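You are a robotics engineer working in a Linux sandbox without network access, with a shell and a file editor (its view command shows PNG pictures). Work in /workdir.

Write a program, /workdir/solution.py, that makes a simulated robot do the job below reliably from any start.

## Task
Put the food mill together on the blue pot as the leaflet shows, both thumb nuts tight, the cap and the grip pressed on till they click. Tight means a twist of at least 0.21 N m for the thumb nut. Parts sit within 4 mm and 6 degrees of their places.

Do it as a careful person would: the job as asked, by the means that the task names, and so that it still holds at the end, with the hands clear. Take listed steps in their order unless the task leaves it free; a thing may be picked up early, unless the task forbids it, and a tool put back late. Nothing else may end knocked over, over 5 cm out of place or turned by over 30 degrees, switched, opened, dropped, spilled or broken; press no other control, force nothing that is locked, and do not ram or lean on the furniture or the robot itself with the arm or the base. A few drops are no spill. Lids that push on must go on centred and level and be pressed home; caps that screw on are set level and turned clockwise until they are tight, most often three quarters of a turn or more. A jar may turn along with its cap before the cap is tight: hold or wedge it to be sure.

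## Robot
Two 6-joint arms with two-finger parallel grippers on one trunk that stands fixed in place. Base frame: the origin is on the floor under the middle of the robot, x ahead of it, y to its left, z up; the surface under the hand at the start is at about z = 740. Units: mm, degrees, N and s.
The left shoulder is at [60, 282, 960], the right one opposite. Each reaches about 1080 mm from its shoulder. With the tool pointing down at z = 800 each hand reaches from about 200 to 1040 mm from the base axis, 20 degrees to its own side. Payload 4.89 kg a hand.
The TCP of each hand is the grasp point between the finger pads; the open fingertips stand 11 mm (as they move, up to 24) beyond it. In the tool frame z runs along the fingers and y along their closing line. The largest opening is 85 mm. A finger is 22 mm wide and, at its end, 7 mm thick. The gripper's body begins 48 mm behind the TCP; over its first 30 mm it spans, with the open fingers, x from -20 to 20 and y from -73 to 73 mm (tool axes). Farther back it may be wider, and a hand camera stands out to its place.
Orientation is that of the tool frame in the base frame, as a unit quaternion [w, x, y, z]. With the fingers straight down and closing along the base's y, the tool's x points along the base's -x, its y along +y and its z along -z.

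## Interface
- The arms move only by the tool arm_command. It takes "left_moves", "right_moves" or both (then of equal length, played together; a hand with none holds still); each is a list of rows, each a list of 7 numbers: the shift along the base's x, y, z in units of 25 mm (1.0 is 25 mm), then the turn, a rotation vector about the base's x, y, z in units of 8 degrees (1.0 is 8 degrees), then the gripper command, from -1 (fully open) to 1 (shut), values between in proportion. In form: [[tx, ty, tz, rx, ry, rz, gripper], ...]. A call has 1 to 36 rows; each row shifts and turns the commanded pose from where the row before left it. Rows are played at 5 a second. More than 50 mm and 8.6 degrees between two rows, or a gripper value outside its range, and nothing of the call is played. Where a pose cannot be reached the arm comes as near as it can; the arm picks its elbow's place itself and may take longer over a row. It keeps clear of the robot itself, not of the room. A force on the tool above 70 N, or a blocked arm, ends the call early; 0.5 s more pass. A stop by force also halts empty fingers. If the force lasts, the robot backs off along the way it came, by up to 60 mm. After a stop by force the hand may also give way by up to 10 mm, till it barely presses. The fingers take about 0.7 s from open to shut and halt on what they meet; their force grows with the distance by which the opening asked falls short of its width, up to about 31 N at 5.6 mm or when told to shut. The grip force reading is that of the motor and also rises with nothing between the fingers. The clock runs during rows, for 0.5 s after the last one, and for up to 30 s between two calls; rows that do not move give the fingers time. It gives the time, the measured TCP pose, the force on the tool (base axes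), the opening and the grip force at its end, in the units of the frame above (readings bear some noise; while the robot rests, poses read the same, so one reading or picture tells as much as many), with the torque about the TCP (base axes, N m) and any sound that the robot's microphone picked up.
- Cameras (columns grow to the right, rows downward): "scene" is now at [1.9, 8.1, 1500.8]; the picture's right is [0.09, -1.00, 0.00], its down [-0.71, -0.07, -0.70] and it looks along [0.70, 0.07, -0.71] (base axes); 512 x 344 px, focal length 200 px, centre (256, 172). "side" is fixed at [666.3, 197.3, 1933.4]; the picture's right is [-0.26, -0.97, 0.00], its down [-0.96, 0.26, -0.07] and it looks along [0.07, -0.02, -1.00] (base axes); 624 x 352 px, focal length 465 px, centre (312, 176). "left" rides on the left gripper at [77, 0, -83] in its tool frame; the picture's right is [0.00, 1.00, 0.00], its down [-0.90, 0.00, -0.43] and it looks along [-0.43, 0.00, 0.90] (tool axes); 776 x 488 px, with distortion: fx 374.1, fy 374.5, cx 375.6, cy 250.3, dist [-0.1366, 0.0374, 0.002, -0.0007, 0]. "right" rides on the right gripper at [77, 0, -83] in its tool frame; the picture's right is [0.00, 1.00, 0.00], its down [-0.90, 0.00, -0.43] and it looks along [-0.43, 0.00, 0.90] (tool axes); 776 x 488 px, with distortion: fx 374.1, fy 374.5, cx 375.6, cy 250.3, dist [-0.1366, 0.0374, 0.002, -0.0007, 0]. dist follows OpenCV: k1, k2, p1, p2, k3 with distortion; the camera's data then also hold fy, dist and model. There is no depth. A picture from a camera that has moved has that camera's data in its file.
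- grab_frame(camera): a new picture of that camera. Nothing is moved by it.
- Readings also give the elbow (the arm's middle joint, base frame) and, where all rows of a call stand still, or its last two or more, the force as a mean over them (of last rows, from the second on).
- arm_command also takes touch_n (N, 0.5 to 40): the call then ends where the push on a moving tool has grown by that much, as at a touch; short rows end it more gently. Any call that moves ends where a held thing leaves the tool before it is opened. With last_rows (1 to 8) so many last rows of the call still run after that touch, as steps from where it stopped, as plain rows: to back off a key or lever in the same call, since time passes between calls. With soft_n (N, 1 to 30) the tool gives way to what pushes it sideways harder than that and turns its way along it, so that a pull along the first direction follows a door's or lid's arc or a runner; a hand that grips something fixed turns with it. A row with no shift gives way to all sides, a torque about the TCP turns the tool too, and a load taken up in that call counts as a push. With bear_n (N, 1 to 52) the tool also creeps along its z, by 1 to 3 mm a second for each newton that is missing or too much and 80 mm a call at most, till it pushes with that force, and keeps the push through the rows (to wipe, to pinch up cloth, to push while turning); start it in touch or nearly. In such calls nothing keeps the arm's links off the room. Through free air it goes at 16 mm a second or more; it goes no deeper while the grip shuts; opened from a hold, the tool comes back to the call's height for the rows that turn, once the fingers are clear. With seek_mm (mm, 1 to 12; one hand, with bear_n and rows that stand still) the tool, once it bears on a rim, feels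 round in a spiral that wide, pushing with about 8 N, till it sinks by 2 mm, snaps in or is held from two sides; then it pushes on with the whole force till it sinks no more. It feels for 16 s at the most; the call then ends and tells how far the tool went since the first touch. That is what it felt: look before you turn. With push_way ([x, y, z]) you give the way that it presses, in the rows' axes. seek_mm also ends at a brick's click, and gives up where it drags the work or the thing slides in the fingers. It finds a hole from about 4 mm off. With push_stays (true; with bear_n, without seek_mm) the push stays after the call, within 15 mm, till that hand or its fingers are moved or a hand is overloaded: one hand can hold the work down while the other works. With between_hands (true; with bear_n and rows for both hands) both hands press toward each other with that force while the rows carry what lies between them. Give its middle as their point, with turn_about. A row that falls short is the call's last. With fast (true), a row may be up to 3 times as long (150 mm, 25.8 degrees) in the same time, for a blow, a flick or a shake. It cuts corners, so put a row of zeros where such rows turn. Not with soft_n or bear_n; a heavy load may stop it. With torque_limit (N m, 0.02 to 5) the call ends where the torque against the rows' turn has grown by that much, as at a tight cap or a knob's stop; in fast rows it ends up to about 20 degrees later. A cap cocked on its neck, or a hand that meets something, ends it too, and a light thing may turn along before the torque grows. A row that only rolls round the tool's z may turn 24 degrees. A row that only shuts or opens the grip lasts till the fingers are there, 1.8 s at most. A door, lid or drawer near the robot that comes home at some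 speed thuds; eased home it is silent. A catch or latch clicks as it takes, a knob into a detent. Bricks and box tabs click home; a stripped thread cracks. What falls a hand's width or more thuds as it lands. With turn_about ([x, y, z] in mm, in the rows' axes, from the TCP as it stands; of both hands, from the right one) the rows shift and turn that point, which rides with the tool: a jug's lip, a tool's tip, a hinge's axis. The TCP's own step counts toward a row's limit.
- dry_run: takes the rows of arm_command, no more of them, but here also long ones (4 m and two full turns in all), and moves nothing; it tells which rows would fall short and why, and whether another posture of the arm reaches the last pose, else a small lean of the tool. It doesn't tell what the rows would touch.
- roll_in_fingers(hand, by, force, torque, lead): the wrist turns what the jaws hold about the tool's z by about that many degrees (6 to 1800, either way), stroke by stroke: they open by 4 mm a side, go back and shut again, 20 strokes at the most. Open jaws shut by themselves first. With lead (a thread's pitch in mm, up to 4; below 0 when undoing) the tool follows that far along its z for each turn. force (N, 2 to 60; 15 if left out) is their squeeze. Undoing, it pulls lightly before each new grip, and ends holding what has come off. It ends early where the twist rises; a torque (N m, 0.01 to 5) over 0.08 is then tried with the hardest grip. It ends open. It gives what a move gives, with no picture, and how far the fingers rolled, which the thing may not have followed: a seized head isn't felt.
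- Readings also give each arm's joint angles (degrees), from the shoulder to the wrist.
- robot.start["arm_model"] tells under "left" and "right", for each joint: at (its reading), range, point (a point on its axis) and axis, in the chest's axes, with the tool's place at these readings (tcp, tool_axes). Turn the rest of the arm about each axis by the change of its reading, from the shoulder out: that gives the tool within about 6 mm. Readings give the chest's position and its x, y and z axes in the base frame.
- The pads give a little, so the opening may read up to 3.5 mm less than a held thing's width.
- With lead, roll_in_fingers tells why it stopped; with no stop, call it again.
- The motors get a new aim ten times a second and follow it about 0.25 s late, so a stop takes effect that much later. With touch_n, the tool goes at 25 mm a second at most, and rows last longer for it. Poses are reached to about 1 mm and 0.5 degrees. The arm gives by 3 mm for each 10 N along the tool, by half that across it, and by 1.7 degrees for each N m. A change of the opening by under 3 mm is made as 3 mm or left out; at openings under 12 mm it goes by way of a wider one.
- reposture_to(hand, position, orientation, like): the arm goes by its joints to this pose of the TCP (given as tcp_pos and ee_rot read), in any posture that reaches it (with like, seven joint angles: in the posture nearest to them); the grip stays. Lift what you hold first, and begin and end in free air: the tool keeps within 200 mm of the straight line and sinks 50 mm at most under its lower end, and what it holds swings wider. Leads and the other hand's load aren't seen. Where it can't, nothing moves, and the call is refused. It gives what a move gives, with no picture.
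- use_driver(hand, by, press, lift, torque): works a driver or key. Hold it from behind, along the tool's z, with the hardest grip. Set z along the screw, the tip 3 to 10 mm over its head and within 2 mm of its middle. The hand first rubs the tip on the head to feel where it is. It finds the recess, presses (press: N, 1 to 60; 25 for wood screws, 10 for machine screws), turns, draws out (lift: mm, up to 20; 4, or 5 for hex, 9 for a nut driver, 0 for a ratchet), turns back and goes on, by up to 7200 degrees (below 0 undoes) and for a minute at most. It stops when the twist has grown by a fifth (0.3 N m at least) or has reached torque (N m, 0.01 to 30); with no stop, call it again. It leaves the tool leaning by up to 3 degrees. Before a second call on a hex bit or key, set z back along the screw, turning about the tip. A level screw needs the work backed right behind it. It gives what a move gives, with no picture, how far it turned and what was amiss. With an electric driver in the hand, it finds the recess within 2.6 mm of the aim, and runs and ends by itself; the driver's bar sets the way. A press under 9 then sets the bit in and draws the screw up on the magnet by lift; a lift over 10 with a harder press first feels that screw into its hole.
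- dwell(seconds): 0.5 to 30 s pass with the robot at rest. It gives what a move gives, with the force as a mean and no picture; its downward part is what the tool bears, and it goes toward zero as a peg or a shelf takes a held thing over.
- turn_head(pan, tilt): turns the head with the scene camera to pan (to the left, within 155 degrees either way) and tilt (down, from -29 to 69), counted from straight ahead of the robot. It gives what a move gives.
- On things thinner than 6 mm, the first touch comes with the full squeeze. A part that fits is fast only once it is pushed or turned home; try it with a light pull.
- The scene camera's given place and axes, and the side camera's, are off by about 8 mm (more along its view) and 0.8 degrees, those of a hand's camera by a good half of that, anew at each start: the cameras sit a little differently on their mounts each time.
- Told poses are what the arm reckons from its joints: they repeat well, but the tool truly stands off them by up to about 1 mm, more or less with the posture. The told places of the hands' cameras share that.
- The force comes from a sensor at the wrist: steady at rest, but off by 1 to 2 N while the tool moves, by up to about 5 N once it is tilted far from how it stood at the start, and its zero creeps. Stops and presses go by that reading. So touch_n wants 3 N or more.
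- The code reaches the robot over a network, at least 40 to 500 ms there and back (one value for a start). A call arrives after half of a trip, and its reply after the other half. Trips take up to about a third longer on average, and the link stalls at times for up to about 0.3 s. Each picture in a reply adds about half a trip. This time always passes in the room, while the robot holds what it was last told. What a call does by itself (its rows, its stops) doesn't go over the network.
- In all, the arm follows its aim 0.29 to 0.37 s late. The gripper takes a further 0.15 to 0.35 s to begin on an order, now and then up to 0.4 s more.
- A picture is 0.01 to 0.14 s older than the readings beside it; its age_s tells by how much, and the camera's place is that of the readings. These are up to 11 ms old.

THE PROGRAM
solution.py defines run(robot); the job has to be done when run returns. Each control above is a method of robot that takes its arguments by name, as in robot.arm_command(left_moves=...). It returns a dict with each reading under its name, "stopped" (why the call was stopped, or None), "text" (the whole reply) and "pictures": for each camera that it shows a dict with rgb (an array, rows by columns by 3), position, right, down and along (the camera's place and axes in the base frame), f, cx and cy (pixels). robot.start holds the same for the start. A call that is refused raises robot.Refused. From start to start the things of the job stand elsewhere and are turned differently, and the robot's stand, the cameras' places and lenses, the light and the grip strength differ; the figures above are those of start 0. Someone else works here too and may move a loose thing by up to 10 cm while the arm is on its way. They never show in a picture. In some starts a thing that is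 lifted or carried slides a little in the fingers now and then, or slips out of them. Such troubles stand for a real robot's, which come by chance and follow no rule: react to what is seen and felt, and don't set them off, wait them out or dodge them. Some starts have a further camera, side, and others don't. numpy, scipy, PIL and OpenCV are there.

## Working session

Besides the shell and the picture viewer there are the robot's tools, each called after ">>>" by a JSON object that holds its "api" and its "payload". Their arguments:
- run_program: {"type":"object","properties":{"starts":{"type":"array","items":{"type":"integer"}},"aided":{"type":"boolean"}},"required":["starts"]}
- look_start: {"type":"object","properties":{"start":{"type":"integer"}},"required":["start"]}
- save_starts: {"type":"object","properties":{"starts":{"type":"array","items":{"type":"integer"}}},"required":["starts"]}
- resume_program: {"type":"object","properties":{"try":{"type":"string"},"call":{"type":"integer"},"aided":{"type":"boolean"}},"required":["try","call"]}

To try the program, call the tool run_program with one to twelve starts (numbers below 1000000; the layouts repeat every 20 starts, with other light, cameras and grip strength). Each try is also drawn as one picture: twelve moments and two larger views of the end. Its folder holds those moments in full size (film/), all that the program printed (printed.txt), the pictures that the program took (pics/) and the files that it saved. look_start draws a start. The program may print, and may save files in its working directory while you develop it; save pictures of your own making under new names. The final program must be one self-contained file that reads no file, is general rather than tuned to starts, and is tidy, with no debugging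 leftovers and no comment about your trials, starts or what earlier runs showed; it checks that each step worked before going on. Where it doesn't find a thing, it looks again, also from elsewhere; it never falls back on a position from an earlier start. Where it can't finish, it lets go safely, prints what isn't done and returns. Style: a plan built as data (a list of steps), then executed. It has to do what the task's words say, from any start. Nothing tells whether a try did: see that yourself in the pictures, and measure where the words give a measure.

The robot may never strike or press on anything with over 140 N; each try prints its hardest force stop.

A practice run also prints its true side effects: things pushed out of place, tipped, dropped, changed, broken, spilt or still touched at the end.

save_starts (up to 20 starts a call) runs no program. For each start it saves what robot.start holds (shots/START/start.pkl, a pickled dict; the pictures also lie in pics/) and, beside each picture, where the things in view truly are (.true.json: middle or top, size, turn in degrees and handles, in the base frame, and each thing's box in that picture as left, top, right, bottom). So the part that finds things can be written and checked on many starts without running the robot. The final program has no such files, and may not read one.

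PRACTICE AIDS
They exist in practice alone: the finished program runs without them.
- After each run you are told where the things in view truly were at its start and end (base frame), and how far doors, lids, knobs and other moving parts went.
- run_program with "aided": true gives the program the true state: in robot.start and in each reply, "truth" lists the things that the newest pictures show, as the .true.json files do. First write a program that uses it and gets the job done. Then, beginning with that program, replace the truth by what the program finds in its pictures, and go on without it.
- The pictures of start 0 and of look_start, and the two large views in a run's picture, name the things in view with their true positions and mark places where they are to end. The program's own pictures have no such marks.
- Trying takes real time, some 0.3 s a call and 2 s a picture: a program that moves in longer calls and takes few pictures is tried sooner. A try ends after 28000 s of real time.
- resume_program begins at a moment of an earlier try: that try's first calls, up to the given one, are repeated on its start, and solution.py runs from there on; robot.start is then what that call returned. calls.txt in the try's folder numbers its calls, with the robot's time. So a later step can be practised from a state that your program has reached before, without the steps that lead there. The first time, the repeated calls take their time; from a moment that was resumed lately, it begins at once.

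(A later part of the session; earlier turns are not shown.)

```bash
cd /workdir && cat src/30_fit.py src/40_find.py
```

```text
# ----------------------------------------------------------------------------------------------
# Fitting shapes to the edges in pictures
# ----------------------------------------------------------------------------------------------

def picture_pose(picture):
    pose = shift(*picture["position"])
    axes = np.array([picture["right"], picture["down"], picture["along"]], float).T
    pose[:3, :3] = Rotation.from_matrix(axes).as_matrix()
    return pose


class View:
    """A picture from a hand's camera, with the pose of the tool and its opening at the time."""

    def __init__(self, picture, hand, width):
        self.hand, self.width = hand, width
        self.tool = picture_pose(picture) @ inv(TOLD_MOUNT)
        self.image = cv2.GaussianBlur(picture["rgb"].astype(np.float32), (0, 0), 0.7)
        self.focal = np.array([picture["f"], picture.get("fy", picture["f"])])
        self.centre = np.array([picture["cx"], picture["cy"]])
        self.lens = picture.get("dist", np.zeros(5))
        self.open = np.ones(self.image.shape[:2], np.uint8)
        for solid in hand_solids(width):
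            hull = cv2.convexHull(self.pixels(apply(self.tool, solid.surface(10))).astype(np.int32))
            cv2.fillConvexPoly(self.open, hull, 0)
        self.open = cv2.erode(self.open, np.ones((7, 7), np.uint8), borderValue=0)

    @property
    def pose(self):
        return self.tool @ self.hand.mount

    @property
    def eye(self):
        return self.pose[:3, 3]

    def pixels(self, points):
        local = apply(inv(self.pose), points)
        depth = np.maximum(local[..., 2], 1.0)
        x, y = np.clip(local[..., 0] / depth, -2, 2), np.clip(local[..., 1] / depth, -2, 2)
        k1, k2, p1, p2, k3 = self.lens
        r2 = x * x + y * y
        scale = 1 + r2 * (k1 + r2 * (k2 + r2 * k3))
        bent = np.stack([x * scale + 2 * p1 * x * y + p2 * (r2 + 2 * x * x),
                         y * scale + 2 * p2 * x * y + p1 * (r2 + 2 * y * y)], -1)
        return bent * self.focal + self.centre

    def framed(self, pixels):
        return np.all((pixels > 3) & (pixels < np.array(self.image.shape[1::-1]) - 4), -1)

    def unhidden(self, pixels):
        """Which pixels lie in the picture and beside the hand?"""
        return self.sample(self.open, pixels, cv2.INTER_NEAREST) > 0

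    def colours(self, pixels):
        return self.sample(self.image, pixels, cv2.INTER_CUBIC)

    def shades(self, points):
        red, green, blue = np.moveaxis(np.log(self.colours(self.pixels(points)).clip(0) + 8), -1, 0)
        return np.stack([red - green, blue - green, green], -1)

    def tints(self, points):
        """The shades at points against the wood's, which is the warmest colour around."""
        way = self.pose[:3, 2]
        around = np.mgrid[-200:201:10, -200:201:10, 0:1].reshape(3, -1).T
        around = around + self.eye + way * (TABLE - self.eye[2]) / way[2]
        shades = self.shades(around[self.unhidden(self.pixels(around))])
        warmth = shades[:, 0] - shades[:, 1]
        return self.shades(points) - np.median(shades[warmth >= np.percentile(warmth, 60)], 0)

    @staticmethod
    def sample(image, pixels, method):
        grid = np.asarray(pixels if pixels.ndim == 3 else pixels[None], np.float32)
        values = cv2.remap(image, grid, None, method, borderMode=cv2.BORDER_REPLICATE)
        return values if pixels.ndim == 3 else values[0]


def edges_seen(solids, pose, eye, step):
    """The points, tangents and weights of a shape's edges that show from an eye, in its frame."""
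    curves = []
    for solid in solids:
        if solid.drawn:
            points, tangents, weights = solid.edges(apply(inv(pose @ solid.at), eye), step)
            curves.append((apply(solid.at, points), tangents @ solid.at[:3, :3].T, weights))
    points, tangents, weights = stack(curves)
    keep = weights > 0
    keep[keep] = ~blocked(solids, pose, apply(pose, points[keep]), eye)
    return points[keep], tangents[keep], weights[keep]


class Trace:
    """The visible edge points of a shape in one view. `screens` are what else may hide them."""

    def __init__(self, solids, pose, view, screens=()):
        middle = apply(pose, surface(solids[:1], 50).mean(0))
        step = 3.0 * np.linalg.norm(view.eye - middle) / view.focal[0]
        points, tangents, weights = edges_seen(solids, pose, view.eye, step)
        keep = view.framed(view.pixels(apply(pose, points)))
        for others, place in screens:
            keep[keep] = ~blocked(others, place, apply(pose, points[keep]), view.eye)
        self.view = view
        self.points, self.tangents, self.weights = points[keep], tangents[keep], weights[keep]

    def project(self, pose):
        """The edge points' pixels and the directions across the edges there."""
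        points = apply(pose, self.points)
        pixels = self.view.pixels(points)
        along = unit(self.view.pixels(points + 0.1 * self.tangents @ pose[:3, :3].T) - pixels)
        return pixels, along[:, ::-1] * [1, -1]

    def match(self, pose, reach):
        """For each point: how far across the picture's edge lies, in pixels, and how clear it is."""
        pixels, across = self.project(pose)
        if not len(pixels):
            return np.zeros(0), np.zeros(0), across
        taps = np.arange(-reach - 1.5, reach + 1.6, 0.5)
        strip = self.view.colours(pixels[:, None] + taps[None, :, None] * across[:, None])
        level = strip.mean((1, 2))[:, None] + 30.0
        slope = np.linalg.norm(strip[:, 2:] - strip[:, :-2], axis=2) / level
        left, middle, right = slope[:, :-2], slope[:, 1:-1], slope[:, 2:]
        peak = (middle >= left) & (middle > right)
        merit = peak * np.sqrt(middle) * np.exp(-0.5 * (taps[2:-2] / reach) ** 2)
        best = np.arange(len(pixels)), merit.argmax(1)
        bend = np.minimum(left[best] - 2 * middle[best] + right[best], -1e-6)
        miss = taps[2:-2][best[1]] + 0.25 * (left[best] - right[best]) / bend
        clear = np.clip((middle[best] - 0.02) / 0.10, 0, 1) * peak[best]
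        return np.where(peak[best], miss, 0.0), clear, across

    def equations(self, pose, reach):
        """Weighted rows of the fit: the pull of a shift of each point, and what it misses."""
        miss, clear, across = self.match(pose, reach)
        points = apply(pose, self.points)
        pixels = self.view.pixels(points)
        pull = np.stack([((self.view.pixels(points + 0.1 * axis) - pixels) * across).sum(1) / 0.1
                         for axis in np.eye(3)], 1)
        weight = np.sqrt(self.weights * clear) / (1 + (miss / (0.3 * reach)) ** 2)
        return points, pull * weight[:, None], miss * weight

    def support(self, pose, within=1.2):
        """The weight of the points that lie on an edge of the picture, and that of all."""
        miss, clear, _ = self.match(pose, 2.0)
        return np.array([(self.weights * clear * (np.abs(miss) < within)).sum(), self.weights.sum()])


def traces_of(solids, pose, views, screens):
    return [Trace(solids, pose, view, [(hand_solids(view.width), view.tool), *screens])
            for view in views]


def levers(points, pull, pivot, axes=np.eye(3)):
    """How the misses answer a shift along `axes` and a turn about them at `pivot`."""
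    return np.c_[pull @ axes, np.radians(np.cross(points - pivot, pull)) @ axes]


def fit(solids, pose, views, slack, screens=(), reaches=(6, 3, 1.5), about=None):
    """Pulls a shape onto its edges. `slack` is how far it may be off along and about the axes of
    the frame `about`. Returns the pose and the share of its edges that the pictures bear out."""
    about = shift(*pose[:3, 3]) if about is None else about
    axes, pivot = about[:3, :3], about[:3, 3]
    slack, moved = np.asarray(slack, float), np.zeros(6)
    for reach in reaches:
        traces = traces_of(solids, pose, views, screens)
        for _ in range(4):
            rows = [trace.equations(pose, reach) for trace in traces]
            lever = np.vstack([levers(points, pull, pivot, axes) for points, pull, _ in rows]) * slack
            miss = np.concatenate([row[2] for row in rows])
            step = np.linalg.solve(lever.T @ lever + np.eye(6), lever.T @ miss - moved)
            moved += step
            pose = about @ shift(*(step * slack)[:3]) @ turn(*(step * slack)[3:]) @ inv(about) @ pose
    good, total = sum(trace.support(pose) for trace in traces)
    return pose, good / (total + 5.0)


def seat_camera(hand, views):
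    """A first calibration, from the outline of the open fingers: they are dark in every view."""
    brightest = np.max([view.image[..., 0] for view in views], 0)
    dark = brightest < 0.55 * np.median(brightest)
    outside = ndimage.distance_transform_edt(~dark) - ndimage.distance_transform_edt(dark)
    outline = apply(views[0].tool, surface(pad_outline(4), 1.0))

    def misses(step):
        hand.mount = TOLD_MOUNT @ shift(*step)
        return ndimage.map_coordinates(outside, views[0].pixels(outline).T[::-1], order=1, mode="nearest")

    step = np.zeros(3)
    for scale in (8.0, 3.0, 1.5):
        step = least_squares(misses, step, loss="cauchy", f_scale=scale).x
    hand.mount = TOLD_MOUNT @ shift(*step)


def calibrate(hands, views, things, reaches):
    """Finds how the cameras truly sit on the hands, from the fingers and from things that stand
    on the table. The things' places are refined along with that."""
    slack = np.array([(5, 5, 7, 0.5, 0.5, 0.5)] * len(hands) + [(5, 5, 0, 0, 0, 5)] * len(things))
    for reach in reaches:
        traces = [(None, Trace(pad_outline(30), view.tool, view)) for view in views]
        for thing in things:
            screens = thing.screens(things, thing.pose)
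            traces += [(thing, trace) for trace in traces_of(thing.solids, thing.pose, views, screens)]
        for _ in range(3):
            normal, target = np.eye(slack.size), np.zeros(slack.size)
            target[:6 * len(hands)] = np.ravel([offset(hand.mount, TOLD_MOUNT) / slack[0] for hand in hands])
            for thing, trace in traces:
                view = trace.view
                points, pull, miss = trace.equations(thing.pose if thing else view.tool, reach)
                lever = np.zeros((len(points), *slack.shape))
                lever[:, hands.index(view.hand)] = -levers(points, pull, view.eye, view.tool[:3, :3])
                if thing:
                    lever[:, len(hands) + things.index(thing)] = levers(points, pull, thing.pose[:3, 3])
                lever = (lever * slack).reshape(len(points), slack.size)
                share = 1 / max(1, len(points) / 150) if thing else len(hands) / len(views)
                normal += share * lever.T @ lever
                target += share * lever.T @ miss
            steps = np.linalg.solve(normal, target).reshape(-1, 6) * slack
            for hand, step in zip(hands, steps):
                hand.mount = nudged(hand.mount, step)
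            for thing, step in zip(things, steps[len(hands):]):
                thing.pose = nudged(thing.pose, step)


# ----------------------------------------------------------------------------------------------
# Finding things on the table
# ----------------------------------------------------------------------------------------------

UPRIGHT, ON_ITS_SIDE, UPSIDE_DOWN = np.eye(4), turn(y=90), turn(x=180)
RESTS = {       # how a thing can lie on the table, the likeliest way first
    "grip": [turn(y=83.7), UPRIGHT],
    "spring": [UPRIGHT, ON_ITS_SIDE],
    "collar": [UPRIGHT, ON_ITS_SIDE],
    "cap": [UPRIGHT, ON_ITS_SIDE],
    "nut": [UPRIGHT, UPSIDE_DOWN],
}
SYMMETRY = {"pot": 180, "bar": 180, "bowl": 360, "sweeper": 360, "crank": 360, "leaflet": 360}
STEEL, RED = (-0.21, 0.35, 0.1), (0.66, 0.26, -0.78)
TINTS = {       # against the table's wood: the logarithms of red / green, blue / green and green
    "crank": RED, "cap": RED, "nut": (-0.21, 0.37, -0.7), "grip": (0.1, -0.12, -0.18),
    "collar": (-0.2, 0.34, 0.38), "spring": (-0.16, 0.32, -0.27), "bowl": (-0.18, 0.33, -0.34),
}
ON_TABLE = (6, 6, 0, 0, 0, 6)       # the slack of a thing that is known to rest on the table
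SURE = 0.3                          # the merit from which a thing counts as found


class Thing:
    """A thing in the room. Its pose is None until it has been found."""

    def __init__(self, name):
        self.name, self.kind = name, name.split()[-1]
        self.solids = SHAPES[self.kind]
        self.cloud = surface(self.solids, 5.0)
        self.size = np.linalg.norm(self.cloud, axis=1).max()
        self.span = np.ptp(self.cloud, axis=0)[:2].min()
        self.middle = (self.cloud.min(0) + self.cloud.max(0)) / 2
        self.pose = None

    def rests(self):
        return [raised(tilt, TABLE - apply(tilt, self.cloud)[:, 2].min())
                for tilt in RESTS.get(self.kind, [UPRIGHT])]

    def yaws(self, rest, step):
        """The turns about the vertical that make a difference to the thing as it rests."""
        return np.arange(0, SYMMETRY.get(self.kind, 360 if 10 < lean(rest) < 170 else 1), step)

    def others(self, things):
        return [other for other in things if other is not self and other.pose is not None]

    def screens(self, things, pose):
        """What of the other things might hide this one at a pose."""
        return [(other.solids, other.pose) for other in self.others(things)
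                if apart(other.pose, pose) < self.size + 2.5 * other.size]

    def tint(self, pose, views, screens):
        """The colour that the views show where the thing would be, well inside its outline."""
        tints = []
        for view in views:
            points = apply(pose, self.cloud[::1 + len(self.cloud) // 300])
            for solids, place in [(self.solids, pose), *screens]:
                points = points[~blocked(solids, place, points, view.eye)]
            if len(points) > 10:
                points = 0.75 * points + 0.25 * points.mean(0)
                seen = view.unhidden(view.pixels(points))
                tints += [np.median(view.tints(points[seen]), 0)] if seen.sum() > 10 else []
        return np.median(tints, 0) if tints else np.ones(3)

    def sighting(self, pose, views, things, reaches):
        """Fits the thing from a guess. Returns how well it matches there, and the pose."""
        screens = self.screens(things, pose)
        pose, support = fit(self.solids, pose, views, ON_TABLE, screens, reaches)
        tint = np.array(TINTS.get(self.kind, STEEL))
        miss = (self.tint(pose, views, screens) - tint) / ([0.06, 0.06, 0.3] + 0.25 * np.abs(tint))
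        return support * math.exp(-0.5 * miss @ miss), pose


class Chart:
    """The edges that views show over a patch of the table, laid out on one level after another.
    An edge is a complex number whose angle is twice its direction, so that views can be averaged."""

    def __init__(self, views, low, high, cell):
        self.views, self.cell = views, cell
        axes = [np.arange(a, b, cell) for a, b in zip(low, high)]
        self.grid = np.stack(np.meshgrid(*axes, [TABLE], indexing="ij"), -1)[:, :, 0]
        self.layers = {}

    def layer(self, level):
        if level not in self.layers:
            total, count = 0.0, 0.5
            for view in self.views:
                pixels = view.pixels(self.grid + [0, 0, 2 * self.cell * level])
                image = view.colours(pixels)
                slope = cv2.Sobel(image, -1, 0, 1) + 1j * cv2.Sobel(image, -1, 1, 0)
                edge = (slope ** 2).sum(-1) / (8 * (cv2.blur(image.mean(-1), (5, 5)) + 30)) ** 2
                seen = ndimage.binary_erosion(view.unhidden(pixels))
                total, count = total + seen * edge / (np.abs(edge) + 0.06 ** 2), count + seen
            self.layers[level] = ndimage.gaussian_filter(total / count, 0.7).astype(np.complex64)
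        return self.layers[level]

    def score(self, points, tangents):
        """For each cell: how well an outline, shifted there, lies along edges."""
        total = np.zeros(self.grid.shape[:2], np.float32)
        cells = np.round((points - [0, 0, TABLE]) / self.cell / [1, 1, 2]).astype(int)
        for (i, j, level), (x, y, _) in zip(cells, tangents):
            here = np.s_[max(-i, 0):-i if i > 0 else None, max(-j, 0):-j if j > 0 else None]
            there = np.s_[max(i, 0):i if i < 0 else None, max(j, 0):j if j < 0 else None]
            total[here] -= (self.layer(level)[there] * complex(x, -y) ** 2).real
        return total / len(cells)

    def matches(self, thing, rests, things, count=8):
        """The free places at which the thing's outline from above lies best along edges."""
        poses, best, which = [], np.full(self.grid.shape[:2], -1.0), 0
        for rest in rests:
            points, tangents, weights = edges_seen(thing.solids, rest, np.array([1.0, 2.0, 5e3]), 3.0)
            pick = np.unique(np.searchsorted(weights.cumsum(), np.arange(0.5, 100) / 100 * weights.sum()))
            for yaw in thing.yaws(rest, math.degrees(2.5 * self.cell / thing.size)):
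                pose = turn(z=yaw) @ rest
                score = self.score(apply(pose, points[pick]), tangents[pick] @ pose[:3, :3].T)
                best, which = np.maximum(best, score), np.where(score > best, len(poses), which)
                poses.append(pose)
        peaks = np.argwhere(best == ndimage.maximum_filter(best, 5 + int(thing.size / self.cell)))
        places = (shift(*self.grid[peak][:2]) @ poses[which[peak]]
                  for peak in sorted(map(tuple, peaks), key=lambda peak: -best[peak]))
        return itertools.islice((pose for pose in places if vacant(thing, pose, things)), count)

    def find(self, wanted, things, every_rest=False):
        """Gives each wanted thing the pose that matches best, the surest first. Returns those
        that the views don't show."""
        sightings = [(*thing.sighting(pose, self.views, things, (2.5 * self.cell, 3, 1.5)), thing)
                     for thing in wanted
                     for pose in self.matches(thing, thing.rests()[:None if every_rest else 1], things)]
        missing = list(wanted)
        for merit, pose, thing in sorted(sightings, key=lambda sighting: -sighting[0]):
            if merit > SURE and thing in missing and vacant(thing, pose, things):
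                thing.pose = pose
                missing.remove(thing)
        return missing

    def bare(self):
        """The cells in which some view shows wood."""
        return np.any([view.unhidden(view.pixels(self.grid))
                       & (np.abs(view.tints(self.grid)) < [0.09, 0.15, 0.5]).all(-1)
                       for view in self.views], 0)

    def table_sides(self, inset):
        """Lines (a, b, c), set in from the table's edges; a x + b y + c is below 0 inside of them."""
        labels, _ = ndimage.label(ndimage.binary_opening(self.bare, iterations=2))
        top = labels == np.bincount(labels[labels > 0]).argmax()
        return ConvexHull(self.grid[top][:, :2]).equations + [0, 0, inset]

    def find_leaflet(self, leaflet):
        """The leaflet's stand is where no view shows wood, with wood before it and at its sides."""
        around = np.mgrid[-40:41, -40:41, 0:1].reshape(3, 81, 81).transpose(1, 2, 0) * self.cell
        best = 0.6
        for yaw in leaflet.yaws(UPRIGHT, 3.0):
            x, y, _ = apply(turn(z=-yaw), around).transpose(2, 0, 1)
            under = (np.abs(x) < 210) & (y > 0) & (y < 100)
            beside = (np.abs(x) < 250) & (y > -25) & (y < 100) & ~under
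            kernel = beside / beside.sum() - under / under.sum()
            score = cv2.filter2D(self.bare.astype(np.float32), -1, kernel, borderType=cv2.BORDER_CONSTANT)
            if score.max() > best:
                best = score.max()
                leaflet.pose = shift(*self.grid.reshape(-1, 3)[score.argmax()]) @ turn(z=yaw)


def vacant(thing, pose, things):
    """Is there no other thing over the spot where the thing would have its middle?"""
    middle = apply(pose, thing.middle)[:2]
    return all(np.linalg.norm(apply(other.pose, other.cloud)[:, :2] - middle, axis=1).min() > 6
               for other in thing.others(things))
```

```bash
cd /workdir && cat src/50_hand.py src/60_plan.py
```

```text
# ----------------------------------------------------------------------------------------------
# The arms
# ----------------------------------------------------------------------------------------------

DOWN = turn(y=180)
OPENINGS = (0.0, 8.8, 19.2, 29.2, 42.4, 64.4, OPEN)
GRIPPER_ORDERS = (1.0, 0.8, 0.55, 0.3, 0.0, -0.5, -1.0)
STRETCH = 806.0         # how far a wrist is taken from its shoulder at the most


def tool_at(x, y, z, yaw=0.0):
    """The tool pointing down; with no yaw its camera is on the robot's side."""
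    return shift(x, y, z) @ turn(z=yaw) @ DOWN


def between(start, end, pace, pivot=np.eye(4), long_way=False):
    """Poses from one to another, in steps that fit a row. The frame `pivot`, given in the tool's,
    goes straight, and as much of the turn as can be is made about the vertical."""
    a, b = start @ pivot, end @ pivot
    _, _, z, w = Rotation.from_matrix(b[:3, :3] @ a[:3, :3].T).as_quat()
    spin = wrap(2 * math.degrees(math.atan2(z, w)))
    spin -= math.copysign(360, spin) * long_way
    rest = offset(a, turn(z=-spin) @ b)[3:]
    way = b[:3, 3] - a[:3, 3]
    angle = math.hypot(spin, np.linalg.norm(rest))
    length = np.linalg.norm(way) + math.radians(angle) * np.linalg.norm(pivot[:3, 3])
    count = max(1, math.ceil(max(length / pace, angle / 8)))
    return [nudged(nudged(a, np.r_[way, rest] * k / count), np.r_[0, 0, 0, 0, 0, spin * k / count])
            @ inv(pivot) for k in range(1, count + 1)]


class Hand:
    """One arm: its readings, the pose that it was last told (`aim`), its camera and its load."""

    def __init__(self, robot, name):
        self.robot, self.name = robot, name
        self.side = 1 if name == "left" else -1
        self.base = np.array([60.0, 420.0 * self.side, 960.0])
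        self.home = tool_at(500, 470 * self.side, 1100)
        self.mount = TOLD_MOUNT
        self.load, self.hold = None, np.eye(4)      # the thing held, and its pose in the tool's frame
        self.read(robot.start)
        self.aim, self.opening = self.pose, OPEN

    def read(self, reply):
        w, x, y, z = reply[self.name + "_ee_rot"]
        self.pose = shift(*reply[self.name + "_tcp_pos"])
        self.pose[:3, :3] = Rotation.from_quat([x, y, z, w]).as_matrix()
        self.width = float(np.clip(reply[self.name + "_width"], 0, OPEN))
        self.force = np.array(reply[self.name + "_wrist_force"], float)
        self.reply = reply

    def wrist(self, tools):
        """For poses of the tool: the centres of the wrist's three joints, from the tool toward
        the forearm, and the angle of the last joint."""
        right, left, ahead, place = np.moveaxis(np.asarray(tools)[..., :3, :], -1, 0)
        last = place - 242.1 * ahead
        x, y, _ = np.moveaxis(last - self.base, -1, 0)
        bearing = np.arctan2(y, x) + self.side * np.arcsin(134.2 / np.maximum(np.hypot(x, y), 135.0))
        across = np.stack([-np.sin(bearing), np.cos(bearing), 0 * bearing], -1)
        link = unit(np.cross(ahead, across))
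        roll = np.degrees(np.arctan2((link * left).sum(-1), -(link * right).sum(-1)))
        middle = last - 100.0 * link
        return (last, middle, middle + 134.2 * self.side * across), roll

    def stretch(self, tools):
        return np.linalg.norm(self.wrist(tools)[0][2] - self.base, axis=-1)

    def spare(self, tools):
        """By how many mm the arm could stretch further at these poses; below 0 if it can't."""
        stretch, roll = self.stretch(tools), self.wrist(tools)[1]
        return np.min([STRETCH - stretch, stretch - 250, 10 * (165 - np.abs(roll))], 0)

    def drawn_in(self, tools):
        """The poses, each shifted toward the shoulder as far as the arm's length demands."""
        tools = np.array(tools)
        for _ in range(3):
            arm = self.wrist(tools)[0][2] - self.base
            beyond = np.maximum(np.linalg.norm(arm, axis=-1) - STRETCH + 1, 0)
            tools[..., :2, 3] -= beyond[..., None] * unit(arm[..., :2])
        return tools

    def balls(self, tools, carried):
        """For each pose: the balls `carried`, given in the tool's frame, and those of the arm."""
        tools = np.asarray(tools)
        joints, _ = self.wrist(tools)
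        forearm = [joints[2] + share * (self.base - joints[2]) for share in (0.1, 0.2, 0.3, 0.4)]
        centres = np.einsum("nij,kj->nki", tools[:, :3, :3], carried[:, :3]) + tools[:, None, :3, 3]
        centres = np.concatenate([centres, np.stack([*joints, *forearm], 1)], 1)
        return centres, np.r_[carried[:, 3], [62.0] * 3, [50.0] * 4]

    def play(self, poses, opening=None, **options):
        """Runs through the poses, a row each. Returns why it was stopped, or None."""
        self.opening = self.opening if opening is None else opening
        order = float(np.interp(self.opening, OPENINGS, GRIPPER_ORDERS))
        for first in range(0, len(poses), 36):
            path = [self.aim, *poses[first:first + 36]]
            rows = [[*map(float, offset(a, b) / [25, 25, 25, 8, 8, 8]), order]
                    for a, b in zip(path, path[1:])]
            before = self.pose
            self.read(self.robot.arm_command(**{self.name + "_moves": rows}, **options))
            if self.reply["stopped"] or "bear_n" in options:
                self.aim = nudged(self.aim, offset(before, self.pose))
                return self.reply["stopped"]
            self.aim = path[-1]
        return None

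    def move(self, goal, pace=40.0, **options):
        return self.play(between(self.aim, goal, pace), **options)

    def set_fingers(self, opening):
        self.play([self.aim] * 3, opening)

    def look(self):
        """A picture. Later moves count from the pose that it was taken at."""
        view = View(self.robot.grab_frame(camera=self.name)["pictures"][self.name], self, self.width)
        self.aim = view.tool
        return view


# ----------------------------------------------------------------------------------------------
# Planning grasps, ways through the air and stops on the table
# ----------------------------------------------------------------------------------------------

PINCHES = {     # the height on its axis at which a part is held, its width there, how far the
                # fingertips go beyond that point, and how high above the table they must stay
    "disc": (14, 12, 9, 5.5), "sweeper": (72, 10, 14, 2), "spring": (16, 19, 9, 2),
    "collar": (6, 28, 6, 2), "bar": (6, 24, 6, 2), "nut": (11, 30, 7, 2),
    "crank": (8, 24, 6, 2), "grip": (36, 31, 12, 2), "cap": (9, 22, 6, 2),
}
RIMS = {        # a wall's radius and height where it is held, its slope, and the bearings clear of handles
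    "bowl": (93.6, 70, 20, [quarter + a for quarter in range(0, 360, 90) for a in (28, 45, 62)]),
    "pot": (88, 72, 0, [half + a for half in (0, 180) for a in range(45, 136, 15)]),
}
TILTS = (0, 15, -15, 25, -25, 35, -35, 45, -45)
MARGIN = 4.0            # the least gap between a hand or its load and anything else
HOVER = shift(z=-70)    # where the tool looks from, and comes from, when it takes or leaves a thing


class Setback(Exception):
    """Something did not go as planned."""


class Grasp(NamedTuple):
    tool: np.ndarray    # in the thing's frame
    width: float
    tilt: float

    @property
    def opening(self):
        return self.width + 20.0


class Carry(NamedTuple):
    hand: Hand
    grasp: Grasp
    goal: np.ndarray


def grasps_of(thing, pose, tilts):
    """The ways to hold a thing that rests at a pose; the tool may tilt about its closing line."""
    if thing.kind in RIMS:
        radius, height, slope, bearings = RIMS[thing.kind]
        return [Grasp(turn(z=bearing - 90) @ shift(0, radius, height) @ turn(x=-slope) @ turn(z=flip)
                      @ DOWN @ shift(z=14 - tip_reach(4.0)), 4.0, 0)
                for bearing in bearings for flip in (0, 180)]
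    height, width, depth, floor = PINCHES[thing.kind]
    point = apply(pose, [0, 0, height])
    if thing.kind in ("bar", "crank"):
        yaws = heading(pose) + np.array([0, 180])
    elif 10 < lean(pose) < 170:
        yaws = heading(pose, axis=2) + np.array([0, 180])
    else:
        yaws = np.arange(0, 360, 15)
    grasps = []
    for tilt in tilts:
        cos, sin = math.cos(math.radians(tilt)), abs(math.sin(math.radians(tilt)))
        beyond = min(depth, (point[2] - TABLE - floor - 11 * sin) / cos)
        tool = turn(y=tilt) @ DOWN @ shift(z=beyond - tip_reach(width))
        grasps += [Grasp(inv(pose) @ shift(*point) @ turn(z=yaw) @ tool, width, tilt)
                   for yaw in yaws if beyond > -1]
    return grasps


def load_balls(thing, hold):
    points = apply(hold, thing.cloud[::1 + len(thing.cloud) // 250])
    return np.c_[points, np.full(len(points), 2.0 + thing.size / 40)]


class Space:
    """The room that some things, each at a pose, leave to a hand."""

    def __init__(self, standing):
        points = np.vstack([apply(pose, thing.cloud) for thing, pose in standing])
        self.tree = cKDTree(points)
        bare = np.ones((500, 600), bool)
        bare[self.cells(points)] = False
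        self.bare = 4.0 * ndimage.distance_transform_edt(bare)

    @staticmethod
    def cells(points):
        return tuple(np.moveaxis(np.clip((points[..., :2] + [0, 1000]) / 4, 0, [499, 599]).astype(int), -1, 0))

    def room(self, points):
        """How far, seen from above, the nearest of the points is from the things."""
        return self.bare[self.cells(points)].min(-1)

    def gaps(self, hand, tools, carried):
        """For each pose: how near hand, load and arm come to the things, and the wrist to the table."""
        centres, radii = hand.balls(tools, carried)
        gaps = self.tree.query(centres, distance_upper_bound=120)[0] - radii
        heights = (centres[..., 2] - radii - TABLE)[:, radii > 9]
        return np.minimum(gaps.min(1), 4 * heights.min(1))

    def comfort(self, hand, tool, grasp):
        """A merit for a grasp at a pose, below 0 if the hand can't go there and leave again."""
        way = np.array([tool, *between(tool, tool @ HOVER, 18.0)])
        spare = hand.spare(way).min()
        if spare < 0:
            return -1.0
        gap = self.gaps(hand, way, hand_balls(grasp.opening)).min() - MARGIN
        if gap < 0:
            return -1.0
        roll = abs(hand.wrist(tool)[1])
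        return 100 + 2 * min(gap, 15) + min(spare, 25) - 0.8 * abs(grasp.tilt) - 0.15 * roll

    def takes(self, thing, pose, hands, tilts):
        """The hands and grasps with which a thing at a pose can be taken, each with its merit."""
        grasps = grasps_of(thing, pose, tilts)
        tools = pose @ np.array([grasp.tool for grasp in grasps])
        rated = [(self.comfort(hand, tools[k], grasps[k]), hand, grasps[k])
                 for hand in hands for k in np.flatnonzero(hand.spare(tools) > 0)]
        return sorted((take for take in rated if take[0] > 0), key=lambda take: -take[0])

    def way(self, hand, goal, pace):
        """The lowest clear path of the hand, with its load, to a pose; None if there is none."""
        carried, pivot = hand_balls(hand.opening if hand.load is None else round(hand.width)), np.eye(4)
        if hand.load is not None:
            carried, pivot = np.vstack([carried, load_balls(hand.load, hand.hold)]), hand.hold
        ends = self.gaps(hand, [hand.aim, goal], carried)
        for margin, height, long_way in itertools.product((25, MARGIN), range(760, 1130, 40), (False, True)):
            corners = [hand.aim, *[raised(end, max(height - end[2, 3], 0)) for end in (hand.aim, goal)], goal]

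            def path(step):
                return hand.drawn_in([pose for k in range(3) if k == 1 or (corners[k] != corners[k + 1]).any()
                                      for pose in between(*corners[k:k + 2], step, pivot, long_way and k == 1)])

            fine = path(12.0)
            from_ends = [np.linalg.norm(fine[:, :3, 3] - end[:3, 3], axis=1) for end in (hand.aim, goal)]
            need = np.min([gap - 3 + 0.2 * far for gap, far in zip(ends, from_ends)], 0).clip(None, margin)
            if hand.spare(fine).min() > -6 and (self.gaps(hand, fine, carried) >= need).all():
                return list(path(pace))
        return None


class Router:
    """Finds the carries that bring a thing from the table to one of its seats, by way of free
    spots. `now` is the space around it, `later` the same with the mill where it is going to be."""

    def __init__(self, thing, hands, now, later, table, seats, height):
        self.thing, self.hands, self.now, self.later = thing, hands, now, later
        self.endings = list(self.ways_to_seat(np.array(seats), height))
        self.spots = self.free_spots(table)
        able = np.zeros(len(self.spots), bool)
        for _, carry in self.endings:
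            able |= carry.hand.spare(self.spots @ carry.grasp.tool @ HOVER) > 10
        self.last_spots = self.spots[able & (self.spots[:, 2, 2] > 0.99)]
        off_centre = np.linalg.norm(self.spots[:, :2, 3] - [650, 100], axis=1)
        self.first_spots = self.spots[np.argsort(off_centre, kind="stable")][::7]

    def ways_to_seat(self, seats, height):
        """For each untilted grasp of the first hand: the best seat that it serves, with a merit."""
        hand = self.hands[0]
        for grasp in grasps_of(self.thing, shift(z=TABLE), (0,)):
            tools = np.stack([shift(z=above) @ seats @ grasp.tool for above in (10, height)], 1)
            spare = hand.spare(tools).min(1)
            merit = np.minimum(spare, 25) - 0.2 * np.abs(hand.wrist(tools[:, 0])[1])
            for k in sorted(np.flatnonzero(spare > 0), key=lambda k: -merit[k]):
                if self.later.gaps(hand, tools[k], hand_balls(grasp.opening)).min() > MARGIN:
                    yield merit[k], Carry(hand, grasp, seats[k])
                    break

    def free_spots(self, table):
        """Poses with the thing's feet inside the sides `table`, the roomy and near ones first."""
        thing, spots = self.thing, []
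        places = np.mgrid[500:1000:25, -400:800:25].reshape(2, -1).T + thing.pose[:2, 3] % 25
        for rest, yaw in itertools.product(thing.rests(), range(0, 360, 30)):
            pose = turn(z=yaw) @ rest
            points = apply(pose, thing.cloud)
            feet, outline = points[points[:, 2] < TABLE + 4, :2], points[::1 + len(points) // 300, :2]
            inside = places[(places @ table[:, :2].T + (feet @ table[:, :2].T).max(0) + table[:, 2] < 0).all(1)]
            room = self.later.room(inside[:, None] + outline)
            cost = np.linalg.norm(inside - thing.pose[:2, 3], axis=1) - 4 * room.clip(0, 60)
            spots += [(c, shift(*place) @ pose) for c, place, r in zip(cost, inside, room) if r > 15]
        return np.array([pose for _, pose in sorted(spots, key=lambda spot: spot[0])]).reshape(-1, 4, 4)

    def straight(self, pose):
        """The best single carry from a pose to a seat, or None."""
        rated = [(comfort + merit, carry) for merit, carry in self.endings if lean(pose) < 10
                 if (comfort := self.later.comfort(carry.hand, pose @ carry.grasp.tool, carry.grasp)) > 0]
        return [max(rated, key=lambda option: option[0])[1]] if rated else None

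    def stops(self, pose, spots):
        """Carries from a pose, one to each of the spots that can be served."""
        takes = self.now.takes(self.thing, pose, self.hands, TILTS)
        able = [(hand.spare(spots @ grasp.tool) > 15) & ((spots @ grasp.tool)[:, 2, 2] < -0.69)
                for _, hand, grasp in takes]
        for spot, row in zip(spots, np.transpose(able)):
            for _, hand, grasp in itertools.islice(itertools.compress(takes, row), 6):
                if self.now.comfort(hand, spot @ grasp.tool, grasp) > 0:
                    yield Carry(hand, grasp, spot)
                    break

    def route(self, pose, stops):
        """The carries from a pose to a seat with so many stops, or None."""
        if stops == 0:
            return self.straight(pose)
        spots = self.last_spots if stops == 1 else self.first_spots
        for carry in itertools.islice(self.stops(pose, spots), 60):
            if rest := self.route(carry.goal, stops - 1):
                return [carry, *rest]
        return None

    def shortest(self, least_stops=0):
        routes = (self.route(self.thing.pose, stops) for stops in range(least_stops, 3) if self.endings)
        return next(filter(None, routes), None)
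```

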